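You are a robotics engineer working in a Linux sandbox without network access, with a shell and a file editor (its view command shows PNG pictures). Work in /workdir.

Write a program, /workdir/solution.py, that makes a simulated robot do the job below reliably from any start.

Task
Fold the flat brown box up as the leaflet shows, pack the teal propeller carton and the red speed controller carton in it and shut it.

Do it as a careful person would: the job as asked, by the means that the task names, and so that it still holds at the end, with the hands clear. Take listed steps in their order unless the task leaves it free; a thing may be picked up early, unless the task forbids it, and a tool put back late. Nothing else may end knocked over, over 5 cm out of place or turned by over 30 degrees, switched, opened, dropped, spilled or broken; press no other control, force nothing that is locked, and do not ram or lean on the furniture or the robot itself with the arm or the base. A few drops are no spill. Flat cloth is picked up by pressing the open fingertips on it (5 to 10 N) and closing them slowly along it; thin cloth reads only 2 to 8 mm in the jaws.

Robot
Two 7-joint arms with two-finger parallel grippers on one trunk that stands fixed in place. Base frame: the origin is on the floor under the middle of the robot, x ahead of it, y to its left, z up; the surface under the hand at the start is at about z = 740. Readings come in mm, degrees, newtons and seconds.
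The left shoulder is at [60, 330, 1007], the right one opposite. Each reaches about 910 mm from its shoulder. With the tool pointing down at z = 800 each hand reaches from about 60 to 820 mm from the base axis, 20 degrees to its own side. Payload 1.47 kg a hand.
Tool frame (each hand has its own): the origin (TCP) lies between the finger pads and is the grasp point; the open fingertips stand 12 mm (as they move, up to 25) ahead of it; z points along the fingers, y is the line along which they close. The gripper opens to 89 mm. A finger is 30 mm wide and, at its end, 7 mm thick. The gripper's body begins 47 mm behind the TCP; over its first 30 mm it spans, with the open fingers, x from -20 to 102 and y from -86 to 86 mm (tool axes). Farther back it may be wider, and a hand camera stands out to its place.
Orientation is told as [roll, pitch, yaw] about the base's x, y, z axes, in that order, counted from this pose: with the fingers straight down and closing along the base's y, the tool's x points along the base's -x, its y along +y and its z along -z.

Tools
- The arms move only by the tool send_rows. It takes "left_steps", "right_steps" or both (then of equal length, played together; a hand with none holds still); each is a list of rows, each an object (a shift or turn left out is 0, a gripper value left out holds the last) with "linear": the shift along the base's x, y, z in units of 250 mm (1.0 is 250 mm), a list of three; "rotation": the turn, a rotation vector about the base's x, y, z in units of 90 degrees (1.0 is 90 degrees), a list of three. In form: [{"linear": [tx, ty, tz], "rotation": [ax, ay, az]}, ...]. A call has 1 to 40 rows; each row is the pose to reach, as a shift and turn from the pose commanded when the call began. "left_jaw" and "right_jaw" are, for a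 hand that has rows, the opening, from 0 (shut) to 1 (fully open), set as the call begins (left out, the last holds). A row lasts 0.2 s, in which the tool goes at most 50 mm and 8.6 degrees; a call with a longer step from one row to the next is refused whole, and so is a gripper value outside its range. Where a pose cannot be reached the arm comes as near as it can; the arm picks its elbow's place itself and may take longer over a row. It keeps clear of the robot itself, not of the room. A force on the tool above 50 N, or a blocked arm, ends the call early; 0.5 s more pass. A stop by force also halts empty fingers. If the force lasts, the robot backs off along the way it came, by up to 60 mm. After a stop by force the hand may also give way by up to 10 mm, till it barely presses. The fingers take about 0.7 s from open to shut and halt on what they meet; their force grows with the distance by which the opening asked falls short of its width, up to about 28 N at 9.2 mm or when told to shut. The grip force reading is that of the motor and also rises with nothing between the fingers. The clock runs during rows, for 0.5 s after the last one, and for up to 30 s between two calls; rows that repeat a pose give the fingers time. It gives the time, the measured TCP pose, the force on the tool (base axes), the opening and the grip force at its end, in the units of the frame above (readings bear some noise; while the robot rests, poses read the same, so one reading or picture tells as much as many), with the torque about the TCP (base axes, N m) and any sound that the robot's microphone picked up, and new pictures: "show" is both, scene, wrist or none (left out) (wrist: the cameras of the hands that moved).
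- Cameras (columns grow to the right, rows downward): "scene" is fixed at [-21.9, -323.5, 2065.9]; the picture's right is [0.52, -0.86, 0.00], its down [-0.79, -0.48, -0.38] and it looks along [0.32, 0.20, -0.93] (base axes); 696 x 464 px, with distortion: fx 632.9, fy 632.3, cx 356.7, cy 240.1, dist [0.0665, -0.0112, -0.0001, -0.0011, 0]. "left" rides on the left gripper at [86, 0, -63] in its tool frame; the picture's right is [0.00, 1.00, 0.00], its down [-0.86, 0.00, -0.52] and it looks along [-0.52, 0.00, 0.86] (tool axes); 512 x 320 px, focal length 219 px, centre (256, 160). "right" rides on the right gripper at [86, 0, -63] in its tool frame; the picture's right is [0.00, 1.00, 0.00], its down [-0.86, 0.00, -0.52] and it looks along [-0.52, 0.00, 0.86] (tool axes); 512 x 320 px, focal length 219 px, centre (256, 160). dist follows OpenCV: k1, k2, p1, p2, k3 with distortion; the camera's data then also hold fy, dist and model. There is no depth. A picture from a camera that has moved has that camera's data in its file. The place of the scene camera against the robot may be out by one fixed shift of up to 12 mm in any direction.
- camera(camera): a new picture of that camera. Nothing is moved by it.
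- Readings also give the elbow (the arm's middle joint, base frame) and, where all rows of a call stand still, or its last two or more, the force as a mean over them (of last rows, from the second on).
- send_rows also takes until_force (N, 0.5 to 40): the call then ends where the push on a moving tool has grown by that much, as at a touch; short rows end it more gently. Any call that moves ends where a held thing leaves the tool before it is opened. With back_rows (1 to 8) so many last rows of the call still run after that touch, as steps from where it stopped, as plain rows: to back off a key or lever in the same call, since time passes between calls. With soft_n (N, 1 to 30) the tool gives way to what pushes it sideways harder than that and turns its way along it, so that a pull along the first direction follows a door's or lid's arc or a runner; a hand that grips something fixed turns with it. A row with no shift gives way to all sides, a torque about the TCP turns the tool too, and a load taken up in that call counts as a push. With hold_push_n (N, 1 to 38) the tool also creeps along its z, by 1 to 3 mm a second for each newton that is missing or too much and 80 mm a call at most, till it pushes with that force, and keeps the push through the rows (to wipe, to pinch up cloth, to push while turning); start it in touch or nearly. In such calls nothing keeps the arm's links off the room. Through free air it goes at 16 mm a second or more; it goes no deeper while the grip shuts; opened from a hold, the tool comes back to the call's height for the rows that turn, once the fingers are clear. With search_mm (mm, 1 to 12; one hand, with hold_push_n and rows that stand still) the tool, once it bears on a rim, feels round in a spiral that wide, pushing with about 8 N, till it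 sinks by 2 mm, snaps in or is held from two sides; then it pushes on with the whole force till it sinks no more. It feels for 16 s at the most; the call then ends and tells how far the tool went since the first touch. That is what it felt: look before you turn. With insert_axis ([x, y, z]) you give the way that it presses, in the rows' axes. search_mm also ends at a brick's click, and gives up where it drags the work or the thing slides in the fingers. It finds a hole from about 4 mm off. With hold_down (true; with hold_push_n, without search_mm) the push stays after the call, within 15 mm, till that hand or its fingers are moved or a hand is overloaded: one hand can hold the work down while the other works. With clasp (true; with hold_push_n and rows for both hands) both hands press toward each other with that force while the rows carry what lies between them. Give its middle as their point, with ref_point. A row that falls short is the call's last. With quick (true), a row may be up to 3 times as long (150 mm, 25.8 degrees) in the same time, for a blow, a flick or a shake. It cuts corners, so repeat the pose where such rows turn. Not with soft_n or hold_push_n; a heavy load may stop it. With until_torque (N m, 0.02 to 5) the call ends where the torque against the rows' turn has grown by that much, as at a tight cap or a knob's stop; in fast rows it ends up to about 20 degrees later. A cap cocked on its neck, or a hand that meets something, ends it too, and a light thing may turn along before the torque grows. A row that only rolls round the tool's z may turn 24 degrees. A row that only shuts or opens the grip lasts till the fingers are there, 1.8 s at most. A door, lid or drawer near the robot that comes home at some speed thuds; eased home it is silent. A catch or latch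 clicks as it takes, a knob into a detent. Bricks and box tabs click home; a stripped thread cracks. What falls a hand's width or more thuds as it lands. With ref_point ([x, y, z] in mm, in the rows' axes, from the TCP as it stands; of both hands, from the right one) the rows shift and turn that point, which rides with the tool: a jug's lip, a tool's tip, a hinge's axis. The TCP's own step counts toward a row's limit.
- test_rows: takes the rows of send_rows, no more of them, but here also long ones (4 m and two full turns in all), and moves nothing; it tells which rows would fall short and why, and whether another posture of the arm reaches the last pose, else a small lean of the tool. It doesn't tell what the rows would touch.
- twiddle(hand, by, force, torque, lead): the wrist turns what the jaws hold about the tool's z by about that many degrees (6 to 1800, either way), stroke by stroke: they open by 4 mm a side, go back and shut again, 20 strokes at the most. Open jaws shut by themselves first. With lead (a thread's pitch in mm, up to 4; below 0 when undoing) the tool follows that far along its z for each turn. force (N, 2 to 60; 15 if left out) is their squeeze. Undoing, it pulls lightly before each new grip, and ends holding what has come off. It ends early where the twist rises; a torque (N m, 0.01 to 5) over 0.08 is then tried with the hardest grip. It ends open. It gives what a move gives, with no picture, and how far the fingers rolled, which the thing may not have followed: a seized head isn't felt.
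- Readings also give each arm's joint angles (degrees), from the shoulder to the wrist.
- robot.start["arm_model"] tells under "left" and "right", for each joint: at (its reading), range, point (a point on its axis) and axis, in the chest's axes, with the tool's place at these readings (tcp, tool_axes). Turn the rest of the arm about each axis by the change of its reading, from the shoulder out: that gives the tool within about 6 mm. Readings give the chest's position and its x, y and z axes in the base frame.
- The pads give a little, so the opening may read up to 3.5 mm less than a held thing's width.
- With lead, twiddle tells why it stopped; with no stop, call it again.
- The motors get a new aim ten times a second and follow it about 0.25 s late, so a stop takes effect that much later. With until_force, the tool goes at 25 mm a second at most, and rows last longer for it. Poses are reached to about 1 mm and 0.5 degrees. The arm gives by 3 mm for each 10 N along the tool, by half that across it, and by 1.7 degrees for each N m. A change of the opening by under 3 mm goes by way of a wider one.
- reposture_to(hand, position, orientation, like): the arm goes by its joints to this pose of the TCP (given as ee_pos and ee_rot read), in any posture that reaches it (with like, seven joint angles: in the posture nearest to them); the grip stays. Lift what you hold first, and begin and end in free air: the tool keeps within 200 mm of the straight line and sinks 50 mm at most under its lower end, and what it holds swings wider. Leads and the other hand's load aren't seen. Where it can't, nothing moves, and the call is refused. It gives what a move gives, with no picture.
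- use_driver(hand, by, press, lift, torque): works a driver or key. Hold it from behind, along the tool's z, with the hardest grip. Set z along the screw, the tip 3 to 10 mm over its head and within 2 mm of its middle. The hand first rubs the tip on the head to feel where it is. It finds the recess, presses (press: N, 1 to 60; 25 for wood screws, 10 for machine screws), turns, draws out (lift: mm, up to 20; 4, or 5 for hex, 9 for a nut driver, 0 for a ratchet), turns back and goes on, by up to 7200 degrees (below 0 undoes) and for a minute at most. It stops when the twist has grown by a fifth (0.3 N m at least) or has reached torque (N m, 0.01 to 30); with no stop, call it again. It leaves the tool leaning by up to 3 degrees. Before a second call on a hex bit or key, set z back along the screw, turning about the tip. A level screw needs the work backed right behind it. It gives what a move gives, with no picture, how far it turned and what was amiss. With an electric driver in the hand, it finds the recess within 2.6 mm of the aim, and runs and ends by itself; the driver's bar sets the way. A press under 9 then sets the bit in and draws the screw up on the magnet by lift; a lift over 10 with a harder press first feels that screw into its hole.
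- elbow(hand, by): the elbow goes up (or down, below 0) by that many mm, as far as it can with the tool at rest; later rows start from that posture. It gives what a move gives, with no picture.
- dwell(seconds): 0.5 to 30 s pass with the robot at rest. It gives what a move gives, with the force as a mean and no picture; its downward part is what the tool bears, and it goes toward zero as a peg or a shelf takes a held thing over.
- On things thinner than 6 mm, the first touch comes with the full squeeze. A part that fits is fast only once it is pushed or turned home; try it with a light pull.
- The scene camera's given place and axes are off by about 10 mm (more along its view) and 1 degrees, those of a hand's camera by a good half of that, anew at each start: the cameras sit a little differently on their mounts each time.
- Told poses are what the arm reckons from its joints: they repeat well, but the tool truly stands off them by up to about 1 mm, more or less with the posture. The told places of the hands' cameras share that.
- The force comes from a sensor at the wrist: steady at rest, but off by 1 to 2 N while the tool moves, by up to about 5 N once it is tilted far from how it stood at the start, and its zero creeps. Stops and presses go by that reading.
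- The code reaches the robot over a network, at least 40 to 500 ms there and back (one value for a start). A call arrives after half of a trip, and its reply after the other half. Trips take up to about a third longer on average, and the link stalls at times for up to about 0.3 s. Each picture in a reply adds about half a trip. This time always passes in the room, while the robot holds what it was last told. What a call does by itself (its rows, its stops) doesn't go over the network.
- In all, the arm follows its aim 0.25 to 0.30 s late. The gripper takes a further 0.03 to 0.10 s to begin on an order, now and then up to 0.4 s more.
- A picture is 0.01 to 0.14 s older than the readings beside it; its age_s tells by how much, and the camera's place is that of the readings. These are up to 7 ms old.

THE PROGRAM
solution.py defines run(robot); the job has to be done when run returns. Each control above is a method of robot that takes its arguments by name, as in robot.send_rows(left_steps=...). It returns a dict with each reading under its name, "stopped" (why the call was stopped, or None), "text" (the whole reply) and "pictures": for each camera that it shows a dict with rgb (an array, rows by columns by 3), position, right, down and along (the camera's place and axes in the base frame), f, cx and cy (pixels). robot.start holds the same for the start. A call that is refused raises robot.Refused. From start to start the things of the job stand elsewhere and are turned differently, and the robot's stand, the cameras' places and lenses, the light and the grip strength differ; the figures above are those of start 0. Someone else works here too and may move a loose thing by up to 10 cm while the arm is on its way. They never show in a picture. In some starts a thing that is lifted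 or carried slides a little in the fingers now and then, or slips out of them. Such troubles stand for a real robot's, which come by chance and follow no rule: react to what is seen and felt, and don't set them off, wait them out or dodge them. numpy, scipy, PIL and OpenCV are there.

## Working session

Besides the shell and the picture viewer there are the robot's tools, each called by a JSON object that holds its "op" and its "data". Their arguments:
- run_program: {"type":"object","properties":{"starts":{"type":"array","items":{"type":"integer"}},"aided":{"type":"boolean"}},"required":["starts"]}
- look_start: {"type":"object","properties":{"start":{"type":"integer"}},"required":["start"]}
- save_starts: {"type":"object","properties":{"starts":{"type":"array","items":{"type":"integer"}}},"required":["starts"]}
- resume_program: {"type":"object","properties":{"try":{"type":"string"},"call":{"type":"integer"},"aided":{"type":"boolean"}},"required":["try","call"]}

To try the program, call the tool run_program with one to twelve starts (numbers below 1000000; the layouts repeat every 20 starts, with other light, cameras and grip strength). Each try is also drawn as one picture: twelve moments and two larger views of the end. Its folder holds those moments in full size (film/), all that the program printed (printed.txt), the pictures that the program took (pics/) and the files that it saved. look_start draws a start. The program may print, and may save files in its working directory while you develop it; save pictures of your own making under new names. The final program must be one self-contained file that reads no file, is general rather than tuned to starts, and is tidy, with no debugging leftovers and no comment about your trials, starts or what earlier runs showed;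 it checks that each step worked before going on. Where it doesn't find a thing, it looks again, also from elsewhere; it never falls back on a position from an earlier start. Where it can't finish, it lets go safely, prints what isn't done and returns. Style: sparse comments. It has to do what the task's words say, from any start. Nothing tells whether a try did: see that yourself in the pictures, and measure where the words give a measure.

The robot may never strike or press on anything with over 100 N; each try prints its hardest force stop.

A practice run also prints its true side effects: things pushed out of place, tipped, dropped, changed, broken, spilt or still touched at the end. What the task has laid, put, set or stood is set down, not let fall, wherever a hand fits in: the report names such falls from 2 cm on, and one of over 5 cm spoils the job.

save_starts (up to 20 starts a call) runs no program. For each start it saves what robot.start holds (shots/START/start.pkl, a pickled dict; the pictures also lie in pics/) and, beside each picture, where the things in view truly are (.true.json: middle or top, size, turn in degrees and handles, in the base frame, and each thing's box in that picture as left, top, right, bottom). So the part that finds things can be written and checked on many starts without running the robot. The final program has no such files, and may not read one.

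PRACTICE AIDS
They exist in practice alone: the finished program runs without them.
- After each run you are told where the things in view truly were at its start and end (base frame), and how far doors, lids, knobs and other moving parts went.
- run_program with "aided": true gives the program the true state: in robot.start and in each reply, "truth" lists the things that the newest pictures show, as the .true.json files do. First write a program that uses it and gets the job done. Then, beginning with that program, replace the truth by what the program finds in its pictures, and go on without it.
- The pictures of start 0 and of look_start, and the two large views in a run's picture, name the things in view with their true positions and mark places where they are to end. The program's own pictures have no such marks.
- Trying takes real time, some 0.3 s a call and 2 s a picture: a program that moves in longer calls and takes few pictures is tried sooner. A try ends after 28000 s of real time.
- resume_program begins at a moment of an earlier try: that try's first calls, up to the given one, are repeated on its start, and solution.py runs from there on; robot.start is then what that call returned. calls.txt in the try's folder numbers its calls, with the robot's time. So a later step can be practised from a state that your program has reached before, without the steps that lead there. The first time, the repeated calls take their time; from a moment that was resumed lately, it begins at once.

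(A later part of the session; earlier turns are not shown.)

```bash
cd /workdir; ls; wc -l src/*; cat src/40_job.py
```

```text
__pycache__
build.sh
final.py
last.sh
logs.sh
old
pics
runs
shots
solution.py
src
start0
sum.py
tmp
tools.py
view.sh
  153 src/00_base.py
   68 src/05_shape.py
  146 src/10_eyes.py
  179 src/12_marks.py
  167 src/20_hands.py
  185 src/30_sight.py
  640 src/40_job.py
   88 src/dbg.py
   10 src/exp.py
   12 src/quiet.py
 1648 total
PRELOADS = (14, 15, 17, 20)


class Job(Sight):
    def __init__(self, robot):
        super().__init__(robot)
        self.held_at = None
        self.carrying = False

    # ---- making room ----

    def plan_place(self):
        """Where both hands can reach all of the blank: clear of the bench's edge, or well over it."""
        inside = np.arange(min(max(self.edge + 166, 405), 500), self.edge + 161, -5)
        for x, share in [*((x, 1) for x in inside), *((x, 0.75) for x in inside[-1:]), (self.edge + 92, 1)]:
            most, wish = np.interp(x, (420, 460, 500, 540), (235, 200, 160, 115)), self.box.origin[1]
            if self.end_of("left") == 1:
                v, high = Y, min(most, np.interp(x, (360, 395), (25, 95)))  # the near wing must not be under the shoulder
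                low = min(high, 50)
            else:
                v, low, high = -Y, min(130, most), most
                wish = max([wish] + [c.corners()[:, 1].max() + LID_END + 52 for c in self.cartons.values()
                                     if abs(c.frame.origin[0] - x) < 170])
            for y in sorted([np.clip(wish, low, high), *np.linspace(low, high, 6)], key=lambda y: abs(y - wish)):
                place = Frame((x, y, self.table), v)
                outline = place.point(OUTLINE)
                if all(gap(outline, points) > share * room for points, room in self.clutter):
                    return place
        return place

    def make_room(self, place, room):
        """Moves the cartons that lie within room mm of the blank's way to its place."""
        taken = np.vstack([f.point(OUTLINE) for f in (self.box, place)])
        for name in sorted(CARTONS, key=lambda n: self.cartons[n].frame.origin[1]):
            for tries in range(5):
                carton = self.cartons[name]
                if gap(carton.corners(), taken) > room:
                    break
                carton = self.find_carton(name)
                rest = [c.corners() for n, c in self.cartons.items() if n != name]
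                here = carton.frame.origin
                spots = [vec(x, y, here[2]) for x in np.arange(max(self.edge + 90, 390), 660, 15)
                         for y in np.arange(-340, -100, 15)]
                for spot in sorted(spots, key=lambda s: np.linalg.norm(s - here) + 4 * max(0, -270 - s[1])):
                    there = carton.corners() + spot - here
                    if (gap(there, taken) > 58 and all(gap(there, c) > 40 for c in rest)
                            and all(gap(there, points) > 2 * wide for points, wide in self.clutter)):
                        break
                else:
                    raise Unfinished("there is no room for the box")
                clear = all(gap(np.vstack([there, carton.corners()]), c) > 25 for c in rest)
                if self.pick(name, tries):
                    lift = (14 if clear else 36) * Z
                    self.move("right", [self.shifted("right", lift), self.shifted("right", lift + spot - here)], mm=25)
                    self.set_down(lift[2])
                    self.find_carton(name, spot)
            else:
                raise Unfinished(f"the {name} carton could not be moved out of the way")

    def shove(self, start, way, path, jaw):
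        """Pushes the blank by its edge at start, first toward way, through the frames in path."""
        start, way = vec(*start), vec(*way)
        middle = self.box.point(start)
        h = "left" if middle[1] + path[-1].point(start)[1] > 0 else "right"
        self.park(other(h))
        cam = way if self.box.way(way) @ (3, 1 if h == "left" else -1, 0) > 0 else -way
        lean = 0.0
        if way[0] and (way[0] < 0 or middle[0] < 290):
            lean = 18.0 if way[0] < 0 else 25.0
        c, s = along(lean)
        at = lambda f, back, z: self.tip((*(start - way * (15 * c + back)), z + 15 * s), cam, lean * way, jaw, frame=f)
        self.fly(h, at(self.box, 14, 8), jaw)
        z = self.feel(h, lambda z: at(self.box, 14, z), 0)
        z = 0.8 if z is None else z + 1
        self.log("bench", h, z)
        if z < 3:
            self.move(h, [at(self.box, 14, z)] + [at(f, 0, z) for f in [self.box] + path], mm=12, hold=1)
            self.move(h, at(path[-1], 6, z + 2), mm=10)
            self.box = path[-1]
        self.log("shoved", h)
        self.move(h, self.shifted(h, 70 * Z))

    def square_up(self, place):
        """Pushes the blank to its place, one end after the other while it is askew."""
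        ends = ((-90.0, SIDE + WALL), (212.0, WING + WING_DEPTH))
        others = (((-155.0, 83.0), (0.0, SIDE + WALL)), ((288.0, 74.0), (100.0, SIDE + WALL)))

        def elbow_room(spot):
            return min(250, np.linalg.norm((box.point((80 - spot[1], spot[0])) - SHOULDERS["left"])[:2]))

        for _ in range(12):
            box = self.box
            need = [place.origin[0] - box.point((0, v))[0] for v, _ in ends]
            dx, dy = (place.origin - box.origin)[:2]
            self.log("square", "left", dx, dy, box.skew())
            if abs(box.skew()) > 3.5:
                k = int(np.argmax(np.abs(need)))
                if need[k] > 0 > need[1 - k] + 10:
                    k = 1 - k
                (v, half), pivot = ends[k], box.point((0, ends[1 - k][0]))
                arm = box.point((0, v)) - pivot
                sweep = math.asin(np.clip((arm[0] + need[k]) / np.linalg.norm(arm), -0.7, 0.7)) - math.asin(unit(arm)[0])
                turns = [turn(Z, -math.degrees(sweep) * np.sign(arm[1]) * s) for s in (0.33, 0.67, 1)]
                path = [Frame(pivot + T @ (box.origin - pivot), T @ box.axes[:, 1]) for T in turns]
                if need[k] > 0:
                    v, half = max((ends[k], *others[k]), key=elbow_room)
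                self.shove((-np.sign(need[k]) * half, v), (np.sign(need[k]), 0), path, 0)
            elif abs(dx) > 9 or self.on_brink():
                self.shove((-np.sign(dx) * (SIDE + WALL), 60), (np.sign(dx), 0), [Frame(box.origin + dx * X, place.axes[:, 1])], 80)
            elif abs(dy) > 15:
                way = np.sign(box.axes[1, 1] * dy)
                self.shove((0, FRONT_END - 3 if way > 0 else LID_END), (0, way), [place], 80)
            else:
                return
            self.find_box("left", 60, 260)
        raise Unfinished("the blank could not be pushed to where both hands reach it")

    def on_brink(self):
        """Tells whether the near flaps end so close to the bench's edge that a finger would catch on it."""
        return 105 < self.box.origin[0] - self.edge < 157

    def at_place(self, place, slack):
        near = np.all(np.abs(place.origin - self.box.origin)[:2] < vec(9, 15) + slack)
        return near and abs(self.box.skew()) < 3.5 + slack / 4 and not self.on_brink()

    def arrange(self):
        """Brings the blank to where it can be folded, with nothing in the way, and holds it there."""
        for rounds in range(4):
            place = self.plan_place()
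            self.log("place", "right", place.origin)
            self.make_room(place, 42)
            if rounds or not self.at_place(place, 0):
                self.find_box("left", 60, 260)
            self.square_up(place)
            if not rounds:
                self.calibrate()
                if self.on_brink():
                    continue
            self.make_room(self.box, 28)
            self.hold("right", -16 * self.end_of("left"))
            if self.at_place(place, 14):
                return
            self.let_go("right")
        raise Unfinished("the blank does not stay in its place")

    # ---- holding ----

    def hold(self, h, spot):
        """One hand presses the box down at a place v on the card, or on the front wall; the other one looks."""
        e, eye, self.held_at = self.end_of(h), h if self.stage == "front up" else other(h), spot
        if spot == "wall":
            v, z, cam, lean, push, start = -79, RIM, (0, -1), (0, -25), 28, 11
        else:
            v, z, cam, lean, push, start = spot, CARD, (1, 0), (0, 30 * e), 32, 70 if spot > LID else 11
        for _ in range(4):
            self.track(eye)
            finger = self.box.point((0, v))
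            if self.press(h, lambda z: self.tip((0, v, z), cam, lean), z, push, start):
                if eye == h:
                    return
                stage = self.stage
                if v > LID and stage == "open":
                    self.stage = "lid"
                self.track(eye)
                if np.linalg.norm(self.box.point((0, v)) - finger) < 9:
                    return
                self.stage = stage
            self.stand_by(h)
        raise Unfinished("the box could not be held down")

    def keep_hold(self, h):
        if not self.holds(h):
            self.stand_by(h)
            self.hold(h, self.held_at)

    def check(self, h):
        """Renews the other hand's hold if it was lost, and looks where the box is."""
        self.keep_hold(other(h))
        self.track(h)

    # ---- folding ----

    def pry(self, h, hinge, out, length, cam, angle, preload=14.0):
        """Lifts a flat flap by pressing a pad on its edge, far enough to leave it standing off the bench."""
        hinge, out = vec(*hinge), vec(*out)
        self.keep_hold(other(h))
        rim = self.box.point(hinge + out * length)
        overhang, jaw, lean, z = self.edge - rim[0], 40, 7, 0.9
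        if overhang > 10:
            jaw, lean = (46, 12) if np.linalg.norm((rim - SHOULDERS[h])[:2]) > 240 else (58, 9)
            z, preload = -2, 0.75 * preload
        at = lambda r, z: self.tip((*(hinge + out * r), z), cam, lean * out, jaw, out)
        self.fly(h, at(length + 8, 7), jaw)
        free = self.felt(h)
        met = self.feel(h, lambda z: at(length + 8, z), 0, 2.5) if overhang < -20 else None
        if met is None:
            self.move(h, at(length + 8, z), mm=4)
        else:
            z = max(met + 0.2, -0.8)
        self.log("bench", h, z, overhang)
        r, push, down = length + 2, 0.0, 0.0
        for _ in range(8):
            r -= np.clip((preload - push) * 0.7, 0, 8)
            if self.move(h, at(r, z - 0.3), mm=4, hold=1):
                r += 2
                self.move(h, at(r, z - 0.3), mm=2, hold=1)
            push, down = (self.felt(h) - free)[:2] @ out, (self.felt(h) - free)[2]
            z += 0.2 * max(0, down - 2.5)
            if not self.holds(other(h)):
                self.move(h, [at(r + 15, z + 2), at(length + 10, 40)], mm=12)
                return False
            if push > preload - 2 and down < 5 or r < length - 26:
                break
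        self.log("preload", h, r - length, push, _)

        def arc(deg):
            (c, s), crease = along(deg), 4.0 * min(1, deg / 10)
            return at(r + (length - 0.6 * push) * (c - 1) - 0.6 * crease * s - more * c,
                      z + length * s - 0.3 * (push * s - crease * c) - 0.5 * more * s)

        more = 0.0
        for a, b, mm in ((0, 6, 2), (6, 15, 2), (15, 30, 3), (30, angle, 4)):
            if self.move(h, [arc(t) for t in np.linspace(a, b, 4)[1:]], mm=mm, hold=int(b < angle)):
                self.move(h, at(length + 10, 40), mm=12)
                return False
            felt = self.felt(h) - free
            radial = vec(felt[:2] @ out, felt[2]) @ along(b)
            self.log("arc", h, b, radial)
            more += np.clip(0.55 * (preload - radial), -3, 3)
        self.move(h, [arc(angle * 0.7), at(length + 8, length * along(angle * 0.45)[1])], mm=8)
        return radial > 0.3 * preload

    def sweep(self, h, hinge, out, length, cam, to):
        """Carries the edge of a raised flap on a pad, then pushes it over; gives the force it meets at the end."""
        hinge, out, jaw = vec(*hinge), vec(*out), 40.0
        at = lambda r, z: self.tip((*(hinge + out * r), z), cam, 7 * out, jaw, out)
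        arm = length - 9

        def on(deg):
            c, s = along(deg)
            if deg <= 90:
                return at(length * c + 1.5 * s - np.interp(deg, (30, 90), (7, 3)), max(4, length * s - 10.5))
            return at(arm * c + 1.5 * s - 2, 1.5 + arm * s - 1.5 * c)

        self.fly(h, at(length + 8, 5), jaw, over=90)
        free = self.felt(h)
        degs = list(np.arange(22, to, 12)) + [to]
        if self.move(h, [on(d) for d in degs], mm=9, hold=1):
            self.move(h, at(length + 8, length + 30), mm=14)
            return 0.0
        for _ in range(5):
            high = self.above(h, on(to))
            if high < 0.7 or np.linalg.norm(self.felt(h) - free) > 17:
                break
            self.move(h, self.shifted(h, self.box.way((*(-out * high * 0.4), -min(high * 1.3, 5)))), mm=3, hold=1)
        borne = np.linalg.norm(self.felt(h) - free)
        self.log("swept", h, borne)
        self.move(h, [on(d) for d in degs[::-1] if d >= 90] + [on(70), at(length * 0.8, length + 30)], mm=14)
        self.log("back", h)
        return borne

    def fold(self, h, what, pry_at, sweep_at, out, length, cam, to, least):
        """Folds a flat flap far past upright, so that it springs back to about where it belongs."""
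        for preload in PRELOADS:
            if not self.pry(h, pry_at, out, length, cam, 52, preload) and not self.holds(other(h)):
                continue
            self.check(h)
            if self.sweep(h, sweep_at, out, length, cam, to) > least:
                return
        raise Unfinished(f"{what} could not be folded up")

    def sides(self):
        e = self.end_of("left")
        for s in (1, -1):
            self.fold("left", "a side", (s * SIDE, 10 * e), (s * SIDE, 30 * e), (s, 0), WALL, (0, e), 163, 5)
            self.stage = "one side" if s > 0 else "sides"

    def ear(self, h, s):
        """Pushes an ear inward and pinches it against its side wall."""
        e = self.end_of(h)
        at = lambda du, dv, z=16, jaw=0: self.tip((s * (SIDE + du), e * (EAR + dv), z), (0, e), jaw=jaw)
        self.fly(h, at(47, 14), 0)
        self.move(h, [at(32, 28), at(0, 36), at(-12, 34)], mm=10)
        self.log("ear1", h)
        self.move(h, at(-10, 26, jaw=60), jaw=60, hold=2)
        self.move(h, [at(-10, -5, jaw=60), at(-3, -32, jaw=60)], mm=8)
        self.move(h, at(-1.5, -32, jaw=10), jaw=0, hold=5)
        pinched = self.arms.width(h)
        self.move(h, at(-3, -32, jaw=18), jaw=18, hold=1)
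        self.move(h, at(-3, -32, 80, jaw=18), mm=15)
        self.log("ear", h, pinched)
        return pinched > 5.5

    def ears(self):
        for h in HANDS:
            if h == "right":
                self.hold("left", 40 if self.end_of("left") == 1 else -16)
            for s in (1, -1):
                for _ in range(3):
< truncated lines 328-364 >
...at(-100, 85), at(-150, 80), at(-160, 110)], mm=15)
        self.log("rest", h)

    def roll(self, h, way):
        """Rolls the inner wall over the ears along the way and wedges it down; tells whether its tabs clicked."""
        at = lambda v, z: self.tip((0, v, z), (1, 0))
        self.fly(h, at(*way[0]), 0, over=125)
        free = self.felt(h)
        self.arms.heard = []
        self.move(h, [at(*p) for p in way[1:-2]], mm=8)
        for v, z in (*way[-2:], (-46, 49), (-45, 42), (-43, 34), (-46, 24), (-54, 18)):
            self.move(h, at(v, z), mm=5, hold=1)
            self.log("roll", h, v, z)
            if 30 < z < 56 and (self.felt(h) - free)[2] > 13 or not self.holds(other(h)):
                break
        else:
            v, z = self.wedge(h, at, v, z, free)
        self.move(h, [at(v + 4, z + 8), at(-36, max(z + 12, 40)), at(-40, 120)], mm=10)
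        self.log("rolled", h, self.arms.heard)
        clicks = self.arms.heard.count("click")
        if clicks:
            self.stage = "tray"
        if clicks == 1:
            self.check(h)
            self.fly(h, at(-74, RIM + 20), 0, over=125)
            self.move(h, at(-74, RIM - 10), mm=3, hold=1, until_force=30)
            self.move(h, at(-74, 120), mm=20)
            self.log("topped", h, self.arms.heard)
        return clicks > 0

    def wedge(self, h, at, v, z, free):
        """Presses the inner wall outward and down, easing off when it sticks so that its tabs can slide to their slots."""
        top, stopped = z, None
        for _ in range(42):
            _, out, down = self.felt(h) - free
            clicks, stuck = self.arms.heard.count("click"), stopped or down > 36
            if clicks > 1 or clicks and stuck or v < -68 and out < 3 and not stopped or not self.holds(other(h)):
                break
            lack = 13 + 0.3 * down - out
            if stuck:
                v, z = v + 5, min(z + 22, top)
            else:
                v -= np.clip(lack * 0.9, -2, 8)
                z -= 0 if lack > 4 else 3 if down < 20 else 2
            stopped = self.move(h, at(v, z), mm=4, hold=1)
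            self.log("wedge", h, v, z)
        return v, z

    def swing(self, h):
        """Grips the lid's flap and swings it up and down about the back wall's foot, taut so that the lid stays straight."""
        def at(t, taut, out=0.0):
            flap = np.interp(t, (10, 50), (65, 90))
            p = vec(BACK, CARD / 2) + (FLAP - BACK + taut) * along(t) + (15 + out) * along(flap)
            return self.tip((0, *p), (1, 0), (0, 90 - flap))

        self.fly(h, at(0, 0), 80, over=100)
        self.move(h, at(0, 0), jaw=0, hold=4)
        self.log("flap", h, self.arms.width(h))
        done = self.arms.width(h) > 1.2
        if done:
            arc = [at(0, 0)] + [at(t, 4) for t in range(10, 91, 10)]
            done = not self.move(h, arc[1:], mm=16, hold=1) and self.arms.width(h) > 1.2
            self.log("swing", h)
            top = self.arms.cmd[h][0][2] - 1
            self.move(h, [pose for pose in arc[:0:-1] if pose[0][2] < top] + arc[:1], mm=16, hold=1)
            self.log("swing", h)
        self.move(h, self.arms.cmd[h], jaw=50, hold=2)
        self.move(h, [at(0, 0, 20), at(20, 15, 50)], mm=20)
        self.log("left", h)
        return done

    def back(self):
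        """Raises the back wall with the lid, then lays the lid down again for its wings and flap."""
        h = self.hand_at(1)
        self.hold(other(h), 30)
        for preload in PRELOADS:
            self.pry(h, (0, FLAP), (0, 1), LID_END - FLAP, (1, 0), 55, preload)
            self.check(h)
            if self.swing(h):
                self.stage = "open"
                return
        raise Unfinished("the back wall could not be raised")

    def lid(self):
        h = self.hand_at(1)
        self.hold(other(h), 158)
        for s in (1, -1):
            self.fold(h, "a lid wing", (s * WING, 198), (s * WING, 215), (s, 0), WING_DEPTH, (0, 1), 172, 1.5)
            self.stage = "one wing" if s > 0 else "wings"
        self.check(h)
        if self.sweep(h, (0, FLAP), (0, 1), LID_END - FLAP, (1, 0), 133) < 1.5:
            self.fold(h, "the lid's flap", (0, FLAP), (0, FLAP), (0, 1), LID_END - FLAP, (1, 0), 133, 1.5)
        self.stand_by(h)
        self.stand_by(other(h))
        self.stage = "open"

    # ---- packing ----

    def pick(self, name, tries):
        """Grips a carton with the right hand, after a last look from just above it; tells whether it is held."""
        h = "right"
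        for _ in range(3):
            carton = self.cartons[name]
            f, (_, width, height) = carton.frame, carton.size
            cam = min((f.way((0, s)) for s in (1, -1)), key=lambda c: abs(split(h, attitude(c))[0] + 180))
            if any(room > 50 and gap((f.origin + 102 * cam)[None], points) < 10 for points, room in self.clutter):
                cam = -cam
            at = lambda z: self.tip((0, 0, z), (0, f.axes[:, 1] @ cam), jaw=width, frame=f)
            self.fly(h, at(height + 25), min(89, width + 34), over=140)
            seen = self.see_carton(self.picture(h), name, 0.7)
            now = self.cartons[name]
            still = now.size == carton.size and carton.shift_to(now) < 20 and abs(now.frame.axes[:, 1] @ cam) > 0.9
            if still:
                break
        if not still or not (seen or tries):
            self.move(h, self.shifted(h, 65 * Z))
            return False
        f = now.frame
        self.move(h, at(height + 12), mm=12)
        self.move(h, at(3), mm=5, hold=1, until_force=10)
        if self.above(h, at(0)) < height - 9 and self.grip(width, min(89, width + 34), 3.5):
            return True
        self.move(h, at(height + 90))
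        return False

    def grip(self, width, jaw, slack):
        """Shuts the right hand on a carton of this width; opens to jaw again if it has not got it."""
        h = "right"
        self.move(h, self.shifted(h, max(0, self.felt(h)[2] / 4) * Z), jaw=0, hold=3)
        self.log("gripped", h, self.arms.width(h))
        self.carrying = -6.5 < self.arms.width(h) - width < slack
        if not self.carrying:
            self.move(h, self.arms.cmd[h], jaw=jaw, hold=2)
        return self.carrying

    def set_down(self, height, early=25.0):
        """Lowers the held carton, about this high over its place, till it stands; keeps it if it stands too early."""
        h, goal = "right", self.shifted("right", -height * Z)
        for force in (4.5, 9) if self.arms.width(h) > 12 else ():
            self.move(h, (goal[0] - 4 * Z, goal[1]), mm=4, hold=1, until_force=force)
            self.log("down", h, self.arms.width(h), self.above(h, goal))
            if not 3 < self.above(h, goal) <= early:
                break
        held = self.arms.width(h) > 12
        if held and self.above(h, goal) > early:
            self.move(h, (goal[0] + height * Z, goal[1]), mm=20)
            return False
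        if held:
            self.move(h, self.shifted(h, 1.5 * Z), jaw=self.arms.width(h) + 12, hold=2)
        self.carrying = False
        self.move(h, self.shifted(h, 85 * Z), mm=25)
        return held

    def retrieve(self, name, middle, axes, home, inward):
        """Grips a fallen carton across its most level edge and lays it down at home; tells whether it got hold of it."""
        h, size, up = "right", CARTONS[name], axes[:, 2] * np.sign(axes[2, 2])
        corners = middle + CUBE * size @ axes.T

        def merit(k):
            fingers = self.box.local(middle + np.outer((1, -1), axes[:, k]) * (size[k] / 2 + 10))
            room = np.abs((np.abs(fingers[:, :2]) - (SIDE, 73)).max(axis=1)).min()
            return min(room, 18) - 50 * abs(axes[2, k]) - 25 * (k == 2)

        k = max((k for k in range(3) if size[k] < 70), key=merit)
        length = axes[:, int(k == 0)] * size[int(k == 0)]
        middle = middle + inward * length * np.sign(length @ (self.box.origin - middle))
        cam = unit(np.cross(axes[:, k], Z))
        cam *= np.sign(cam @ (up + 0.15 * X))
        at, top = lambda z: (vec(*middle[:2], z + reach(size[k])), attitude(cam)), corners[:, 2].max()
        self.fly(h, at(max(top, self.table + RIM) + 12), size[k] + 16, over=170)
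        self.move(h, at(middle[2] - 8), mm=5, hold=1, until_force=10)
        if self.above(h, at(top)) > -5 or not self.grip(size[k], size[k] + 16, 1.2):
            self.move(h, self.shifted(h, 80 * Z), mm=15)
            return False
        R = attitude(-Y, np.clip(math.degrees(math.atan2(up @ cam, up[2])), 0, 30) * Y)  # let go at a lean, it topples flat
        hang = ((self.arms.cmd[h][0] - corners) @ attitude(cam) @ R[2]).max()
        self.travel(h, self.route(h, (vec(*home[:2], self.table + hang + 25), R), hang + 110), mm=25)
        self.set_down(35, early=99)
        return True

    def recover(self, name, spot):
        """Looks for a carton that has slipped out; tells whether it lies well in the box, else lays it on the bench."""
        home, near = self.cartons[name].frame.origin, self.box.origin
        for tries, inward in enumerate((0, 0.25, -0.25, 0)):
            middle, axes = self.find_fallen(name, near)
            corners = middle + CUBE * CARTONS[name] @ axes.T
            u, v, z = self.box.local(corners).T
            if z.max() < 45 and gap(corners, self.box.point(OUTLINE)) > -20:
                self.find_carton(name, middle)
                return False
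            off_walls = -58 < v.min() < v.max() < 66 and (0 if spot[0] > 0 else -76) < u.min() < u.max() < 76
            if z.max() < 45 and (off_walls or tries == 3 and self.inside(middle)):
                return True
            near = home if self.retrieve(name, middle, axes, home, inward) else middle
            if near is home and self.find_carton(name, home).size[2] < 45:
                return False
            self.find_box("right", 0, 190)
        raise Unfinished(f"the {name} carton fell and could not be picked up again")

    def put_in(self, name, spot, cam, tries):
        """Carries a carton to its spot in the box; tells whether it lies there."""
        h, carton = "right", self.find_carton(name)
        if carton.size[2] > 45 and not tries:
            return self.recover(name, spot)
        if not self.pick(name, tries):
            return False
        grasp = self.arms.cmd[h]
        self.travel(h, self.route(h, self.tip((*spot, CARD + RIM + 17), cam, jaw=self.arms.width(h)), 125), mm=30)
        self.log("carried", h, self.arms.width(h))
        placed = self.set_down(RIM + 14)
        if self.carrying:
            self.travel(h, self.route(h, (grasp[0] + 30 * Z, grasp[1]), 125), mm=30)
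            self.set_down(30, early=99)
        return self.packed(self.find_box(h, 0, 190), name) and placed or self.recover(name, spot)

    def pack(self):
        self.park("left")
        for name, spot, cam in (("teal", (32, 8), (0, -1)), ("red", (-35, 0), (1, 0))):
            for tries in range(6):
                self.find_box("right", 0, 190)
                if self.put_in(name, spot, cam, tries):
                    break
            else:
                raise Unfinished(f"the {name} carton is not in the box")

    # ---- shutting ----

    def tuck_lid(self):
        """One hand brings the lid over from behind, the other one guides its flap in behind the front wall."""
        back, front = self.hand_at(1), self.hand_at(-1)
        self.hold(front, "wall")

        def behind(t, d=108.0, clear=0.0):
            if t <= 90:
                p = on_lid(t)
                return self.tip((0, p[0] + 16.5 + clear, max(p[1] - 35, 12)), (0, 1))
            return self.tip((0, *(on_lid(t, d) + 1.5 * along(t - 90) + (15, 0))), (0, 1))

        def tuck(v, z):
            return self.tip((0, *(vec(v, z) - 15 * along(25))), (0, -1), (0, -25))

        self.fly(back, behind(5, clear=22), 0, over=190)
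        self.move(back, [behind(t) for t in range(10, 101, 5)], mm=15)
        self.log("upright", back)
        self.move(back, [behind(*p) for p in ((115, 90), (125, 75), (135, 60), (144, 52))], mm=7, hold=1)
        self.log("over", back)
        self.let_go(front, self.box.way((0, -45, 26)))
        self.arms.go(**{back: [behind(152, 47), behind(160, 44)], front: tuck(-110, 82)}, mm=4, hold=1)
        self.log("low", back)
        self.move(front, [tuck(-88, 82), tuck(-61, 78)], mm=5, hold=1)
        self.log("tucked", front)
        self.arms.go(**{back: behind(174, 44), front: tuck(-61, 65)}, mm=2.5, hold=1)
        self.log("entered", back)
        self.move(front, [tuck(-95, 72), tuck(-95, 108), self.tip((0, -62, 100), (0, -1), (0, -20))], mm=15)
        self.move(front, self.tip((0, -62, RIM + 12), (0, -1), (0, -20)), mm=6)
        self.log("pressed", front)
        self.move(back, [self.shifted(back, self.box.way(d)) for d in ((0, 0, 15), (0, 120, 70))], mm=20)

    def press_home(self):
        """Presses the lid's front edge down; tells whether it goes as low as the rims."""
        h = self.hand_at(-1)
        at = lambda z: self.tip((0, -64, z), (0, -1), (0, -3))
        if np.linalg.norm(self.arms.cmd[h][0] - at(RIM)[0]) > 40:
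            self.fly(h, at(RIM + 40), 0, over=150)
        self.move(h, at(RIM + 8), mm=4, deg=5)
        stopped = self.move(h, at(RIM - 5), mm=2, until_force=8)
        proud = self.above(h, at(RIM))
        self.log("home", h, proud)
        self.move(h, at(RIM + 60), mm=12)
        self.log("free", h)
        return stopped and proud < 4.5

    def shut(self):
        for _ in range(3):
            self.stage = "packed"
            self.tuck_lid()
            self.stage = "shut"
            if any(self.press_home() and self.looks_shut() for _ in range(2)):
                return
        raise Unfinished("the lid does not lie flush")

    def give_up(self):
        """Sets down what is carried, lets go of the box and lifts the hands clear."""
        if self.carrying:
            self.set_down(self.arms.cmd["right"][0][2] - self.table - 26, early=999)
        for h in HANDS:
            self.let_go(h)
            self.move(h, self.arms.cmd[h], jaw=max(self.jaw[h], 18), hold=1)
            self.move(h, self.shifted(h, max(0, self.table + 200 - self.arms.cmd[h][0][2]) * Z), mm=20)


def run(robot):
    job = Job(robot)
    steps = [("find the things", job.survey), ("make room", job.arrange), ("raise the sides", job.sides),
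             ("turn the ears in", job.ears), ("raise and lock the front wall", job.front), ("raise the back wall", job.back),
             ("fold the lid's wings and flap", job.lid), ("pack the cartons", job.pack), ("shut the lid", job.shut)]
    for k, (_, step) in enumerate(steps):
        try:
            step()
        except Exception as trouble:
            print(f"Stopped: {trouble}. Not done: {', '.join(name for name, _ in steps[k:])}.")
            with contextlib.suppress(robot.Refused):
                job.give_up()
            return
    print("The box is folded, packed and shut.")
```

```bash
cd /workdir; sed -n 325,368p src/40_job.py; cat src/30_sight.py
```

```text
            self.hold(other(h), 40)
            way = ((-165, 55), (-135, 55), (-110, 62), (-85, 63), (-65, 60), (-50, 56))  # the inner wall now stays bent
        raise Unfinished("the inner wall's tabs did not click into the base")

    def lift_front(self, h):
        """Carries the inner wall's edge up on a pad till the front wall stands against the ears."""
        at = lambda v, z: self.tip((0, v, z), (1, 0), (0, -10), 40, (0, -1))
        self.fly(h, at(-185, 8), 40)
        way = ((-168, 8), (-160, 20), (-150, 35), (-135, 52), (-115, 68), (-95, 78), (-76, 82), (-60, 80))
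        self.move(h, [at(*p) for p in way], mm=6, hold=1)
        self.log("carried", h)
        self.move(h, [at(-100, 85), at(-150, 80), at(-160, 110)], mm=15)
        self.log("rest", h)

    def roll(self, h, way):
        """Rolls the inner wall over the ears along the way and wedges it down; tells whether its tabs clicked."""
        at = lambda v, z: self.tip((0, v, z), (1, 0))
        self.fly(h, at(*way[0]), 0, over=125)
        free = self.felt(h)
        self.arms.heard = []
        self.move(h, [at(*p) for p in way[1:-2]], mm=8)
        for v, z in (*way[-2:], (-46, 49), (-45, 42), (-43, 34), (-46, 24), (-54, 18)):
            self.move(h, at(v, z), mm=5, hold=1)
            self.log("roll", h, v, z)
            if 30 < z < 56 and (self.felt(h) - free)[2] > 13 or not self.holds(other(h)):
                break
        else:
            v, z = self.wedge(h, at, v, z, free)
        self.move(h, [at(v + 4, z + 8), at(-36, max(z + 12, 40)), at(-40, 120)], mm=10)
        self.log("rolled", h, self.arms.heard)
        clicks = self.arms.heard.count("click")
        if clicks:
            self.stage = "tray"
        if clicks == 1:
            self.check(h)
            self.fly(h, at(-74, RIM + 20), 0, over=125)
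            self.move(h, at(-74, RIM - 10), mm=3, hold=1, until_force=30)
            self.move(h, at(-74, 120), mm=20)
            self.log("topped", h, self.arms.heard)
        return clicks > 0

    def wedge(self, h, at, v, z, free):
        """Presses the inner wall outward and down, easing off when it sticks so that its tabs can slide to their slots."""
        top, stopped = z, None
class Sight(Hands):
    """Finds the box and the cartons with the hands' cameras."""

    def __init__(self, robot):
        super().__init__(robot)
        self.mount = {h: np.zeros(6) for h in HANDS}
        self.stage = "flat"
        self.edge = self.edge_pics = self.clutter = None
        self.cartons = {}

    def picture(self, h):
        self.robot.dwell(seconds=0.5)  # the arm has to be still for the camera's told place to be that of the picture
        return remounted(self.robot.camera(camera=h)["pictures"][h], self.mount[h])

    def park(self, h):
        y = 430 if h == "left" else -210
        if abs(self.arms.cmd[h][0][1]) < abs(y) - 60 or self.arms.cmd[h][0][2] < self.table + 150:
            self.fly(h, (vec(440, y, self.table + 210), attitude(X)), over=170)

    def view(self, h, spot, cam, height, lean=20.0):
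        """A picture of the spot from this height, the camera leading toward cam."""
        R = attitude(cam, -lean * cam)
        p = vec(spot[0], spot[1], self.table + height)
        p -= cam * ((R @ (86, 0, -63)) @ cam - (height + 100) * math.tan(math.radians(20 - lean)))
        wrist = p - 247 * R[:, 2] - SHOULDERS[h]
        p[0] += max(0, math.sqrt(max(0, 330 ** 2 - wrist[1] ** 2)) - wrist[0])
        self.fly(h, (p, R), 89, over=min(height, 170), exact=False)
        return self.picture(h)

    def stand_by(self, h, aside=0.0):
        e = self.end_of(h)
        v, high = {"open": (185, 190), "packed": (120, 170)}.get(self.stage, (185, 140)) if e > 0 else (-130, 140)
        self.fly(h, self.tip((aside, v, high), (0, e), jaw=89), 89, over=high + 10, exact=False)

    # ---- the box ----

    def locate(self, pic, wide):
        """Updates the box's frame from a picture; gives how far it has moved, or None if it does not show."""
        marks = MARKS[self.stage]
        score, frame = search(pic, marks, self.box, 16, np.arange(-4.5, 5, 1.5))
        if wide:
            far = search(pic, marks, self.box, 130, np.arange(-33, 34, 1.5))
            score, frame = far if far[0] > 1.25 * score else (score, frame)
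        frame, support = refine(pic, marks, frame)
        self.note(frame, score, support)
        if support.min() < 2 or support.sum() < 7:
            return None
        moved = np.linalg.norm(frame.point(OUTLINE) - self.box.point(OUTLINE), axis=1).max()
        self.box = frame
        return moved

    def track(self, h):
        """Looks at the box from this hand's end of it, again if it has moved or does not show."""
        for tries, aside in enumerate((0, 0, -35, 35, 0)):
            self.stand_by(h, aside)
            moved = self.locate(self.picture(h), wide=tries > 1 or not self.pressing)
            if moved is not None and moved < 30:
                return
        raise Unfinished("the box is not to be seen")

    def find_box(self, h, v, height):
        """Looks down on the box around v, from other places if need be; gives the picture."""
        self.park(other(h))
        for dx, dy in ((0, 0), (0, 0), (40, -50), (-40, 50), (0, -120), (0, 0)):
            pic = self.view(h, self.box.point((0, v)) + (dx, dy, 0), X, height)
            moved = self.locate(pic, wide=True)
            if moved is not None and moved < 45:
                return pic
        raise Unfinished("the box is not to be seen")

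    def overview(self, h, x, y, lean=31):
        self.fly(h, (vec(x, y, self.table + 280), attitude(X, -lean * X)), 89, over=280, exact=False)
        return self.picture(h)

    def survey(self):
        """Finds the bench's edge, what stands on the bench, the blank and the cartons."""
        for h, y, elbow_y in (("right", -170, -295), ("left", 200, 350)):
            self.arms.reposture(h, (vec(440, y, self.table + 280), attitude(X, -20 * X)), READY, elbow_y)
        self.edge_pics = [self.overview("left", 440, 200, 20), self.overview("right", 440, -170, 20)]
        self.edge = bench_edge(self.edge_pics, self.table)
        x = max(self.edge + 190, 490)
        pics = [self.overview("right", x, -170), self.overview("left", x, 200)]
        self.clutter = clutter(pics, self.edge, self.table)
        self.deepest = min([points[:, 0].min() for points, room in self.clutter if room > 50], default=self.edge + 360) - 60
        for y in (200, 330, 70):
            pic = pics[1] if y == 200 else self.overview("left", x, y)
            (rival, _), (score, self.box) = sorted((find_blank(pic, Frame((self.edge + 180, y, self.table), v)) for v in (Y, -Y)),
                                                   key=lambda found: found[0])
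            self.note(self.box, score, [9, rival])
            if score > max(22, 1.25 * rival):
                break
        else:
            raise Unfinished("the flat box was not found")
        for name in CARTONS:
            if not any(self.see_carton(pic, name, 0.75) for pic in pics):
                self.find_carton(name)

    def calibrate(self):
        """Finds how each camera sits on its hand from four views of the flat blank."""
        for h in HANDS[::-1]:
            self.park(other(h))
            out = Y if h == "left" else -Y
            for _ in range(3):
                self.mount[h] = np.zeros(6)
                middle = self.box.point((0, 60))
                views = ((-out, 20, -100, 180), (X, 20, 0, 220), (X, 20, 170, 220), (out, 0, 150, 190))
                pics = [self.view(h, middle + dy * out, cam, height, lean) for cam, lean, dy, height in views]
                self.locate(pics[-1], wide=True)
                mount, frame, misfit = fit_mount(pics, self.box)
                self.note(frame, misfit, mount)
                if misfit < 0.8:
                    self.mount[h], self.box = mount, frame
                    break
            else:
                raise Unfinished(f"the {h} camera's views of the blank do not agree")
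        self.log("edge", "left", self.edge)
        self.edge = bench_edge([remounted(pic, self.mount[h]) for pic, h in zip(self.edge_pics, HANDS)], self.table)

    # ---- the cartons ----

    def see_carton(self, pic, name, good=0.85):
        """Updates a carton's place from a picture; tells whether it showed whole."""
        for middle, patch in blobs(pic, name, self.table)[:3]:
            if middle[0] > self.edge - 20 and whole(patch):
                carton, match = fit_carton(pic, name, self.table, middle, patch)
                self.note(carton, name, match)
                if match > good:
                    self.cartons[name] = carton
                    return True
        return False

    def sightings(self, name, near):
        """Places where a carton may be: near, then wherever a search of the bench shows its colour."""
        if near is not None:
            yield near
        for dx, y in ((150, -200), (330, -200), (150, 0), (330, 0), (150, -290)):
            seen = blobs(self.overview("right", max(self.edge + dx, 490), y), name, self.table)
            yield from [middle for middle, _ in seen if middle[0] > self.edge - 20 and abs(middle[1]) < 520][:1]
        raise Unfinished(f"the {name} carton was not found")

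    def close_view(self, spot, height):
        """A picture of the spot by the right hand, which leans less near its own shoulder."""
        return self.view("right", spot, X, height, 20 if spot[1] > -70 else np.interp(spot[0], (450, 600), (0, 20)))

    def find_carton(self, name, near=None):
        """Looks at a carton on the bench from close by."""
        if near is None and name in self.cartons:
            near = self.cartons[name].frame.origin
        for near in self.sightings(name, near):
            inward = unit((420, -150, 0) - near * (1, 1, 0))
            if any(self.see_carton(self.close_view(near + d * inward, 160), name) for d in (0, 90)):
                return self.cartons[name]

    def find_fallen(self, name, near):
        """The middle and the axes of a carton that may lie anyhow; one in the box is seen from between its walls."""
        for near in self.sightings(name, near):
            sights = []
            for aside in (0 * X, 60 * Y, 65 * X, -60 * Y if near[1] > -150 else 120 * Y, -35 * X):
                pic = self.close_view((self.box.origin if self.inside(near) else near) + aside, 180)
                sights += [(pic, *seen) for seen in blobs(pic, name, self.table)[:1] if whole(seen[1])]
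                if not sights:
                    break
                near = sights[-1][1]
            if len(sights) > 2:
                middle, axes, misfit = fit_fallen(sights, name)
                self.note(middle, axes, (name, misfit))
                if misfit < 2:
                    return middle, axes

    def inside(self, point, margin=0.0):
        return np.all(np.abs(self.box.local(point)[:2]) < vec(SIDE, BACK) - margin)

    def packed(self, pic, name):
        return any(self.inside(middle, 14) for middle, _ in blobs(pic, name, self.table + CARD))

    def looks_shut(self):
        """Tells whether the lid lies level with the rims and a slit shows between it and the front wall."""
        h = self.hand_at(1)
        self.park(other(h))
        for aside in (0, -35, 35):
            self.stand_by(h, aside)
            pic = self.picture(h)
            if self.locate(pic, wide=False) is not None and len(measure(pic, SLIT, self.box, 3)) > 2:
                return True
        return False
```

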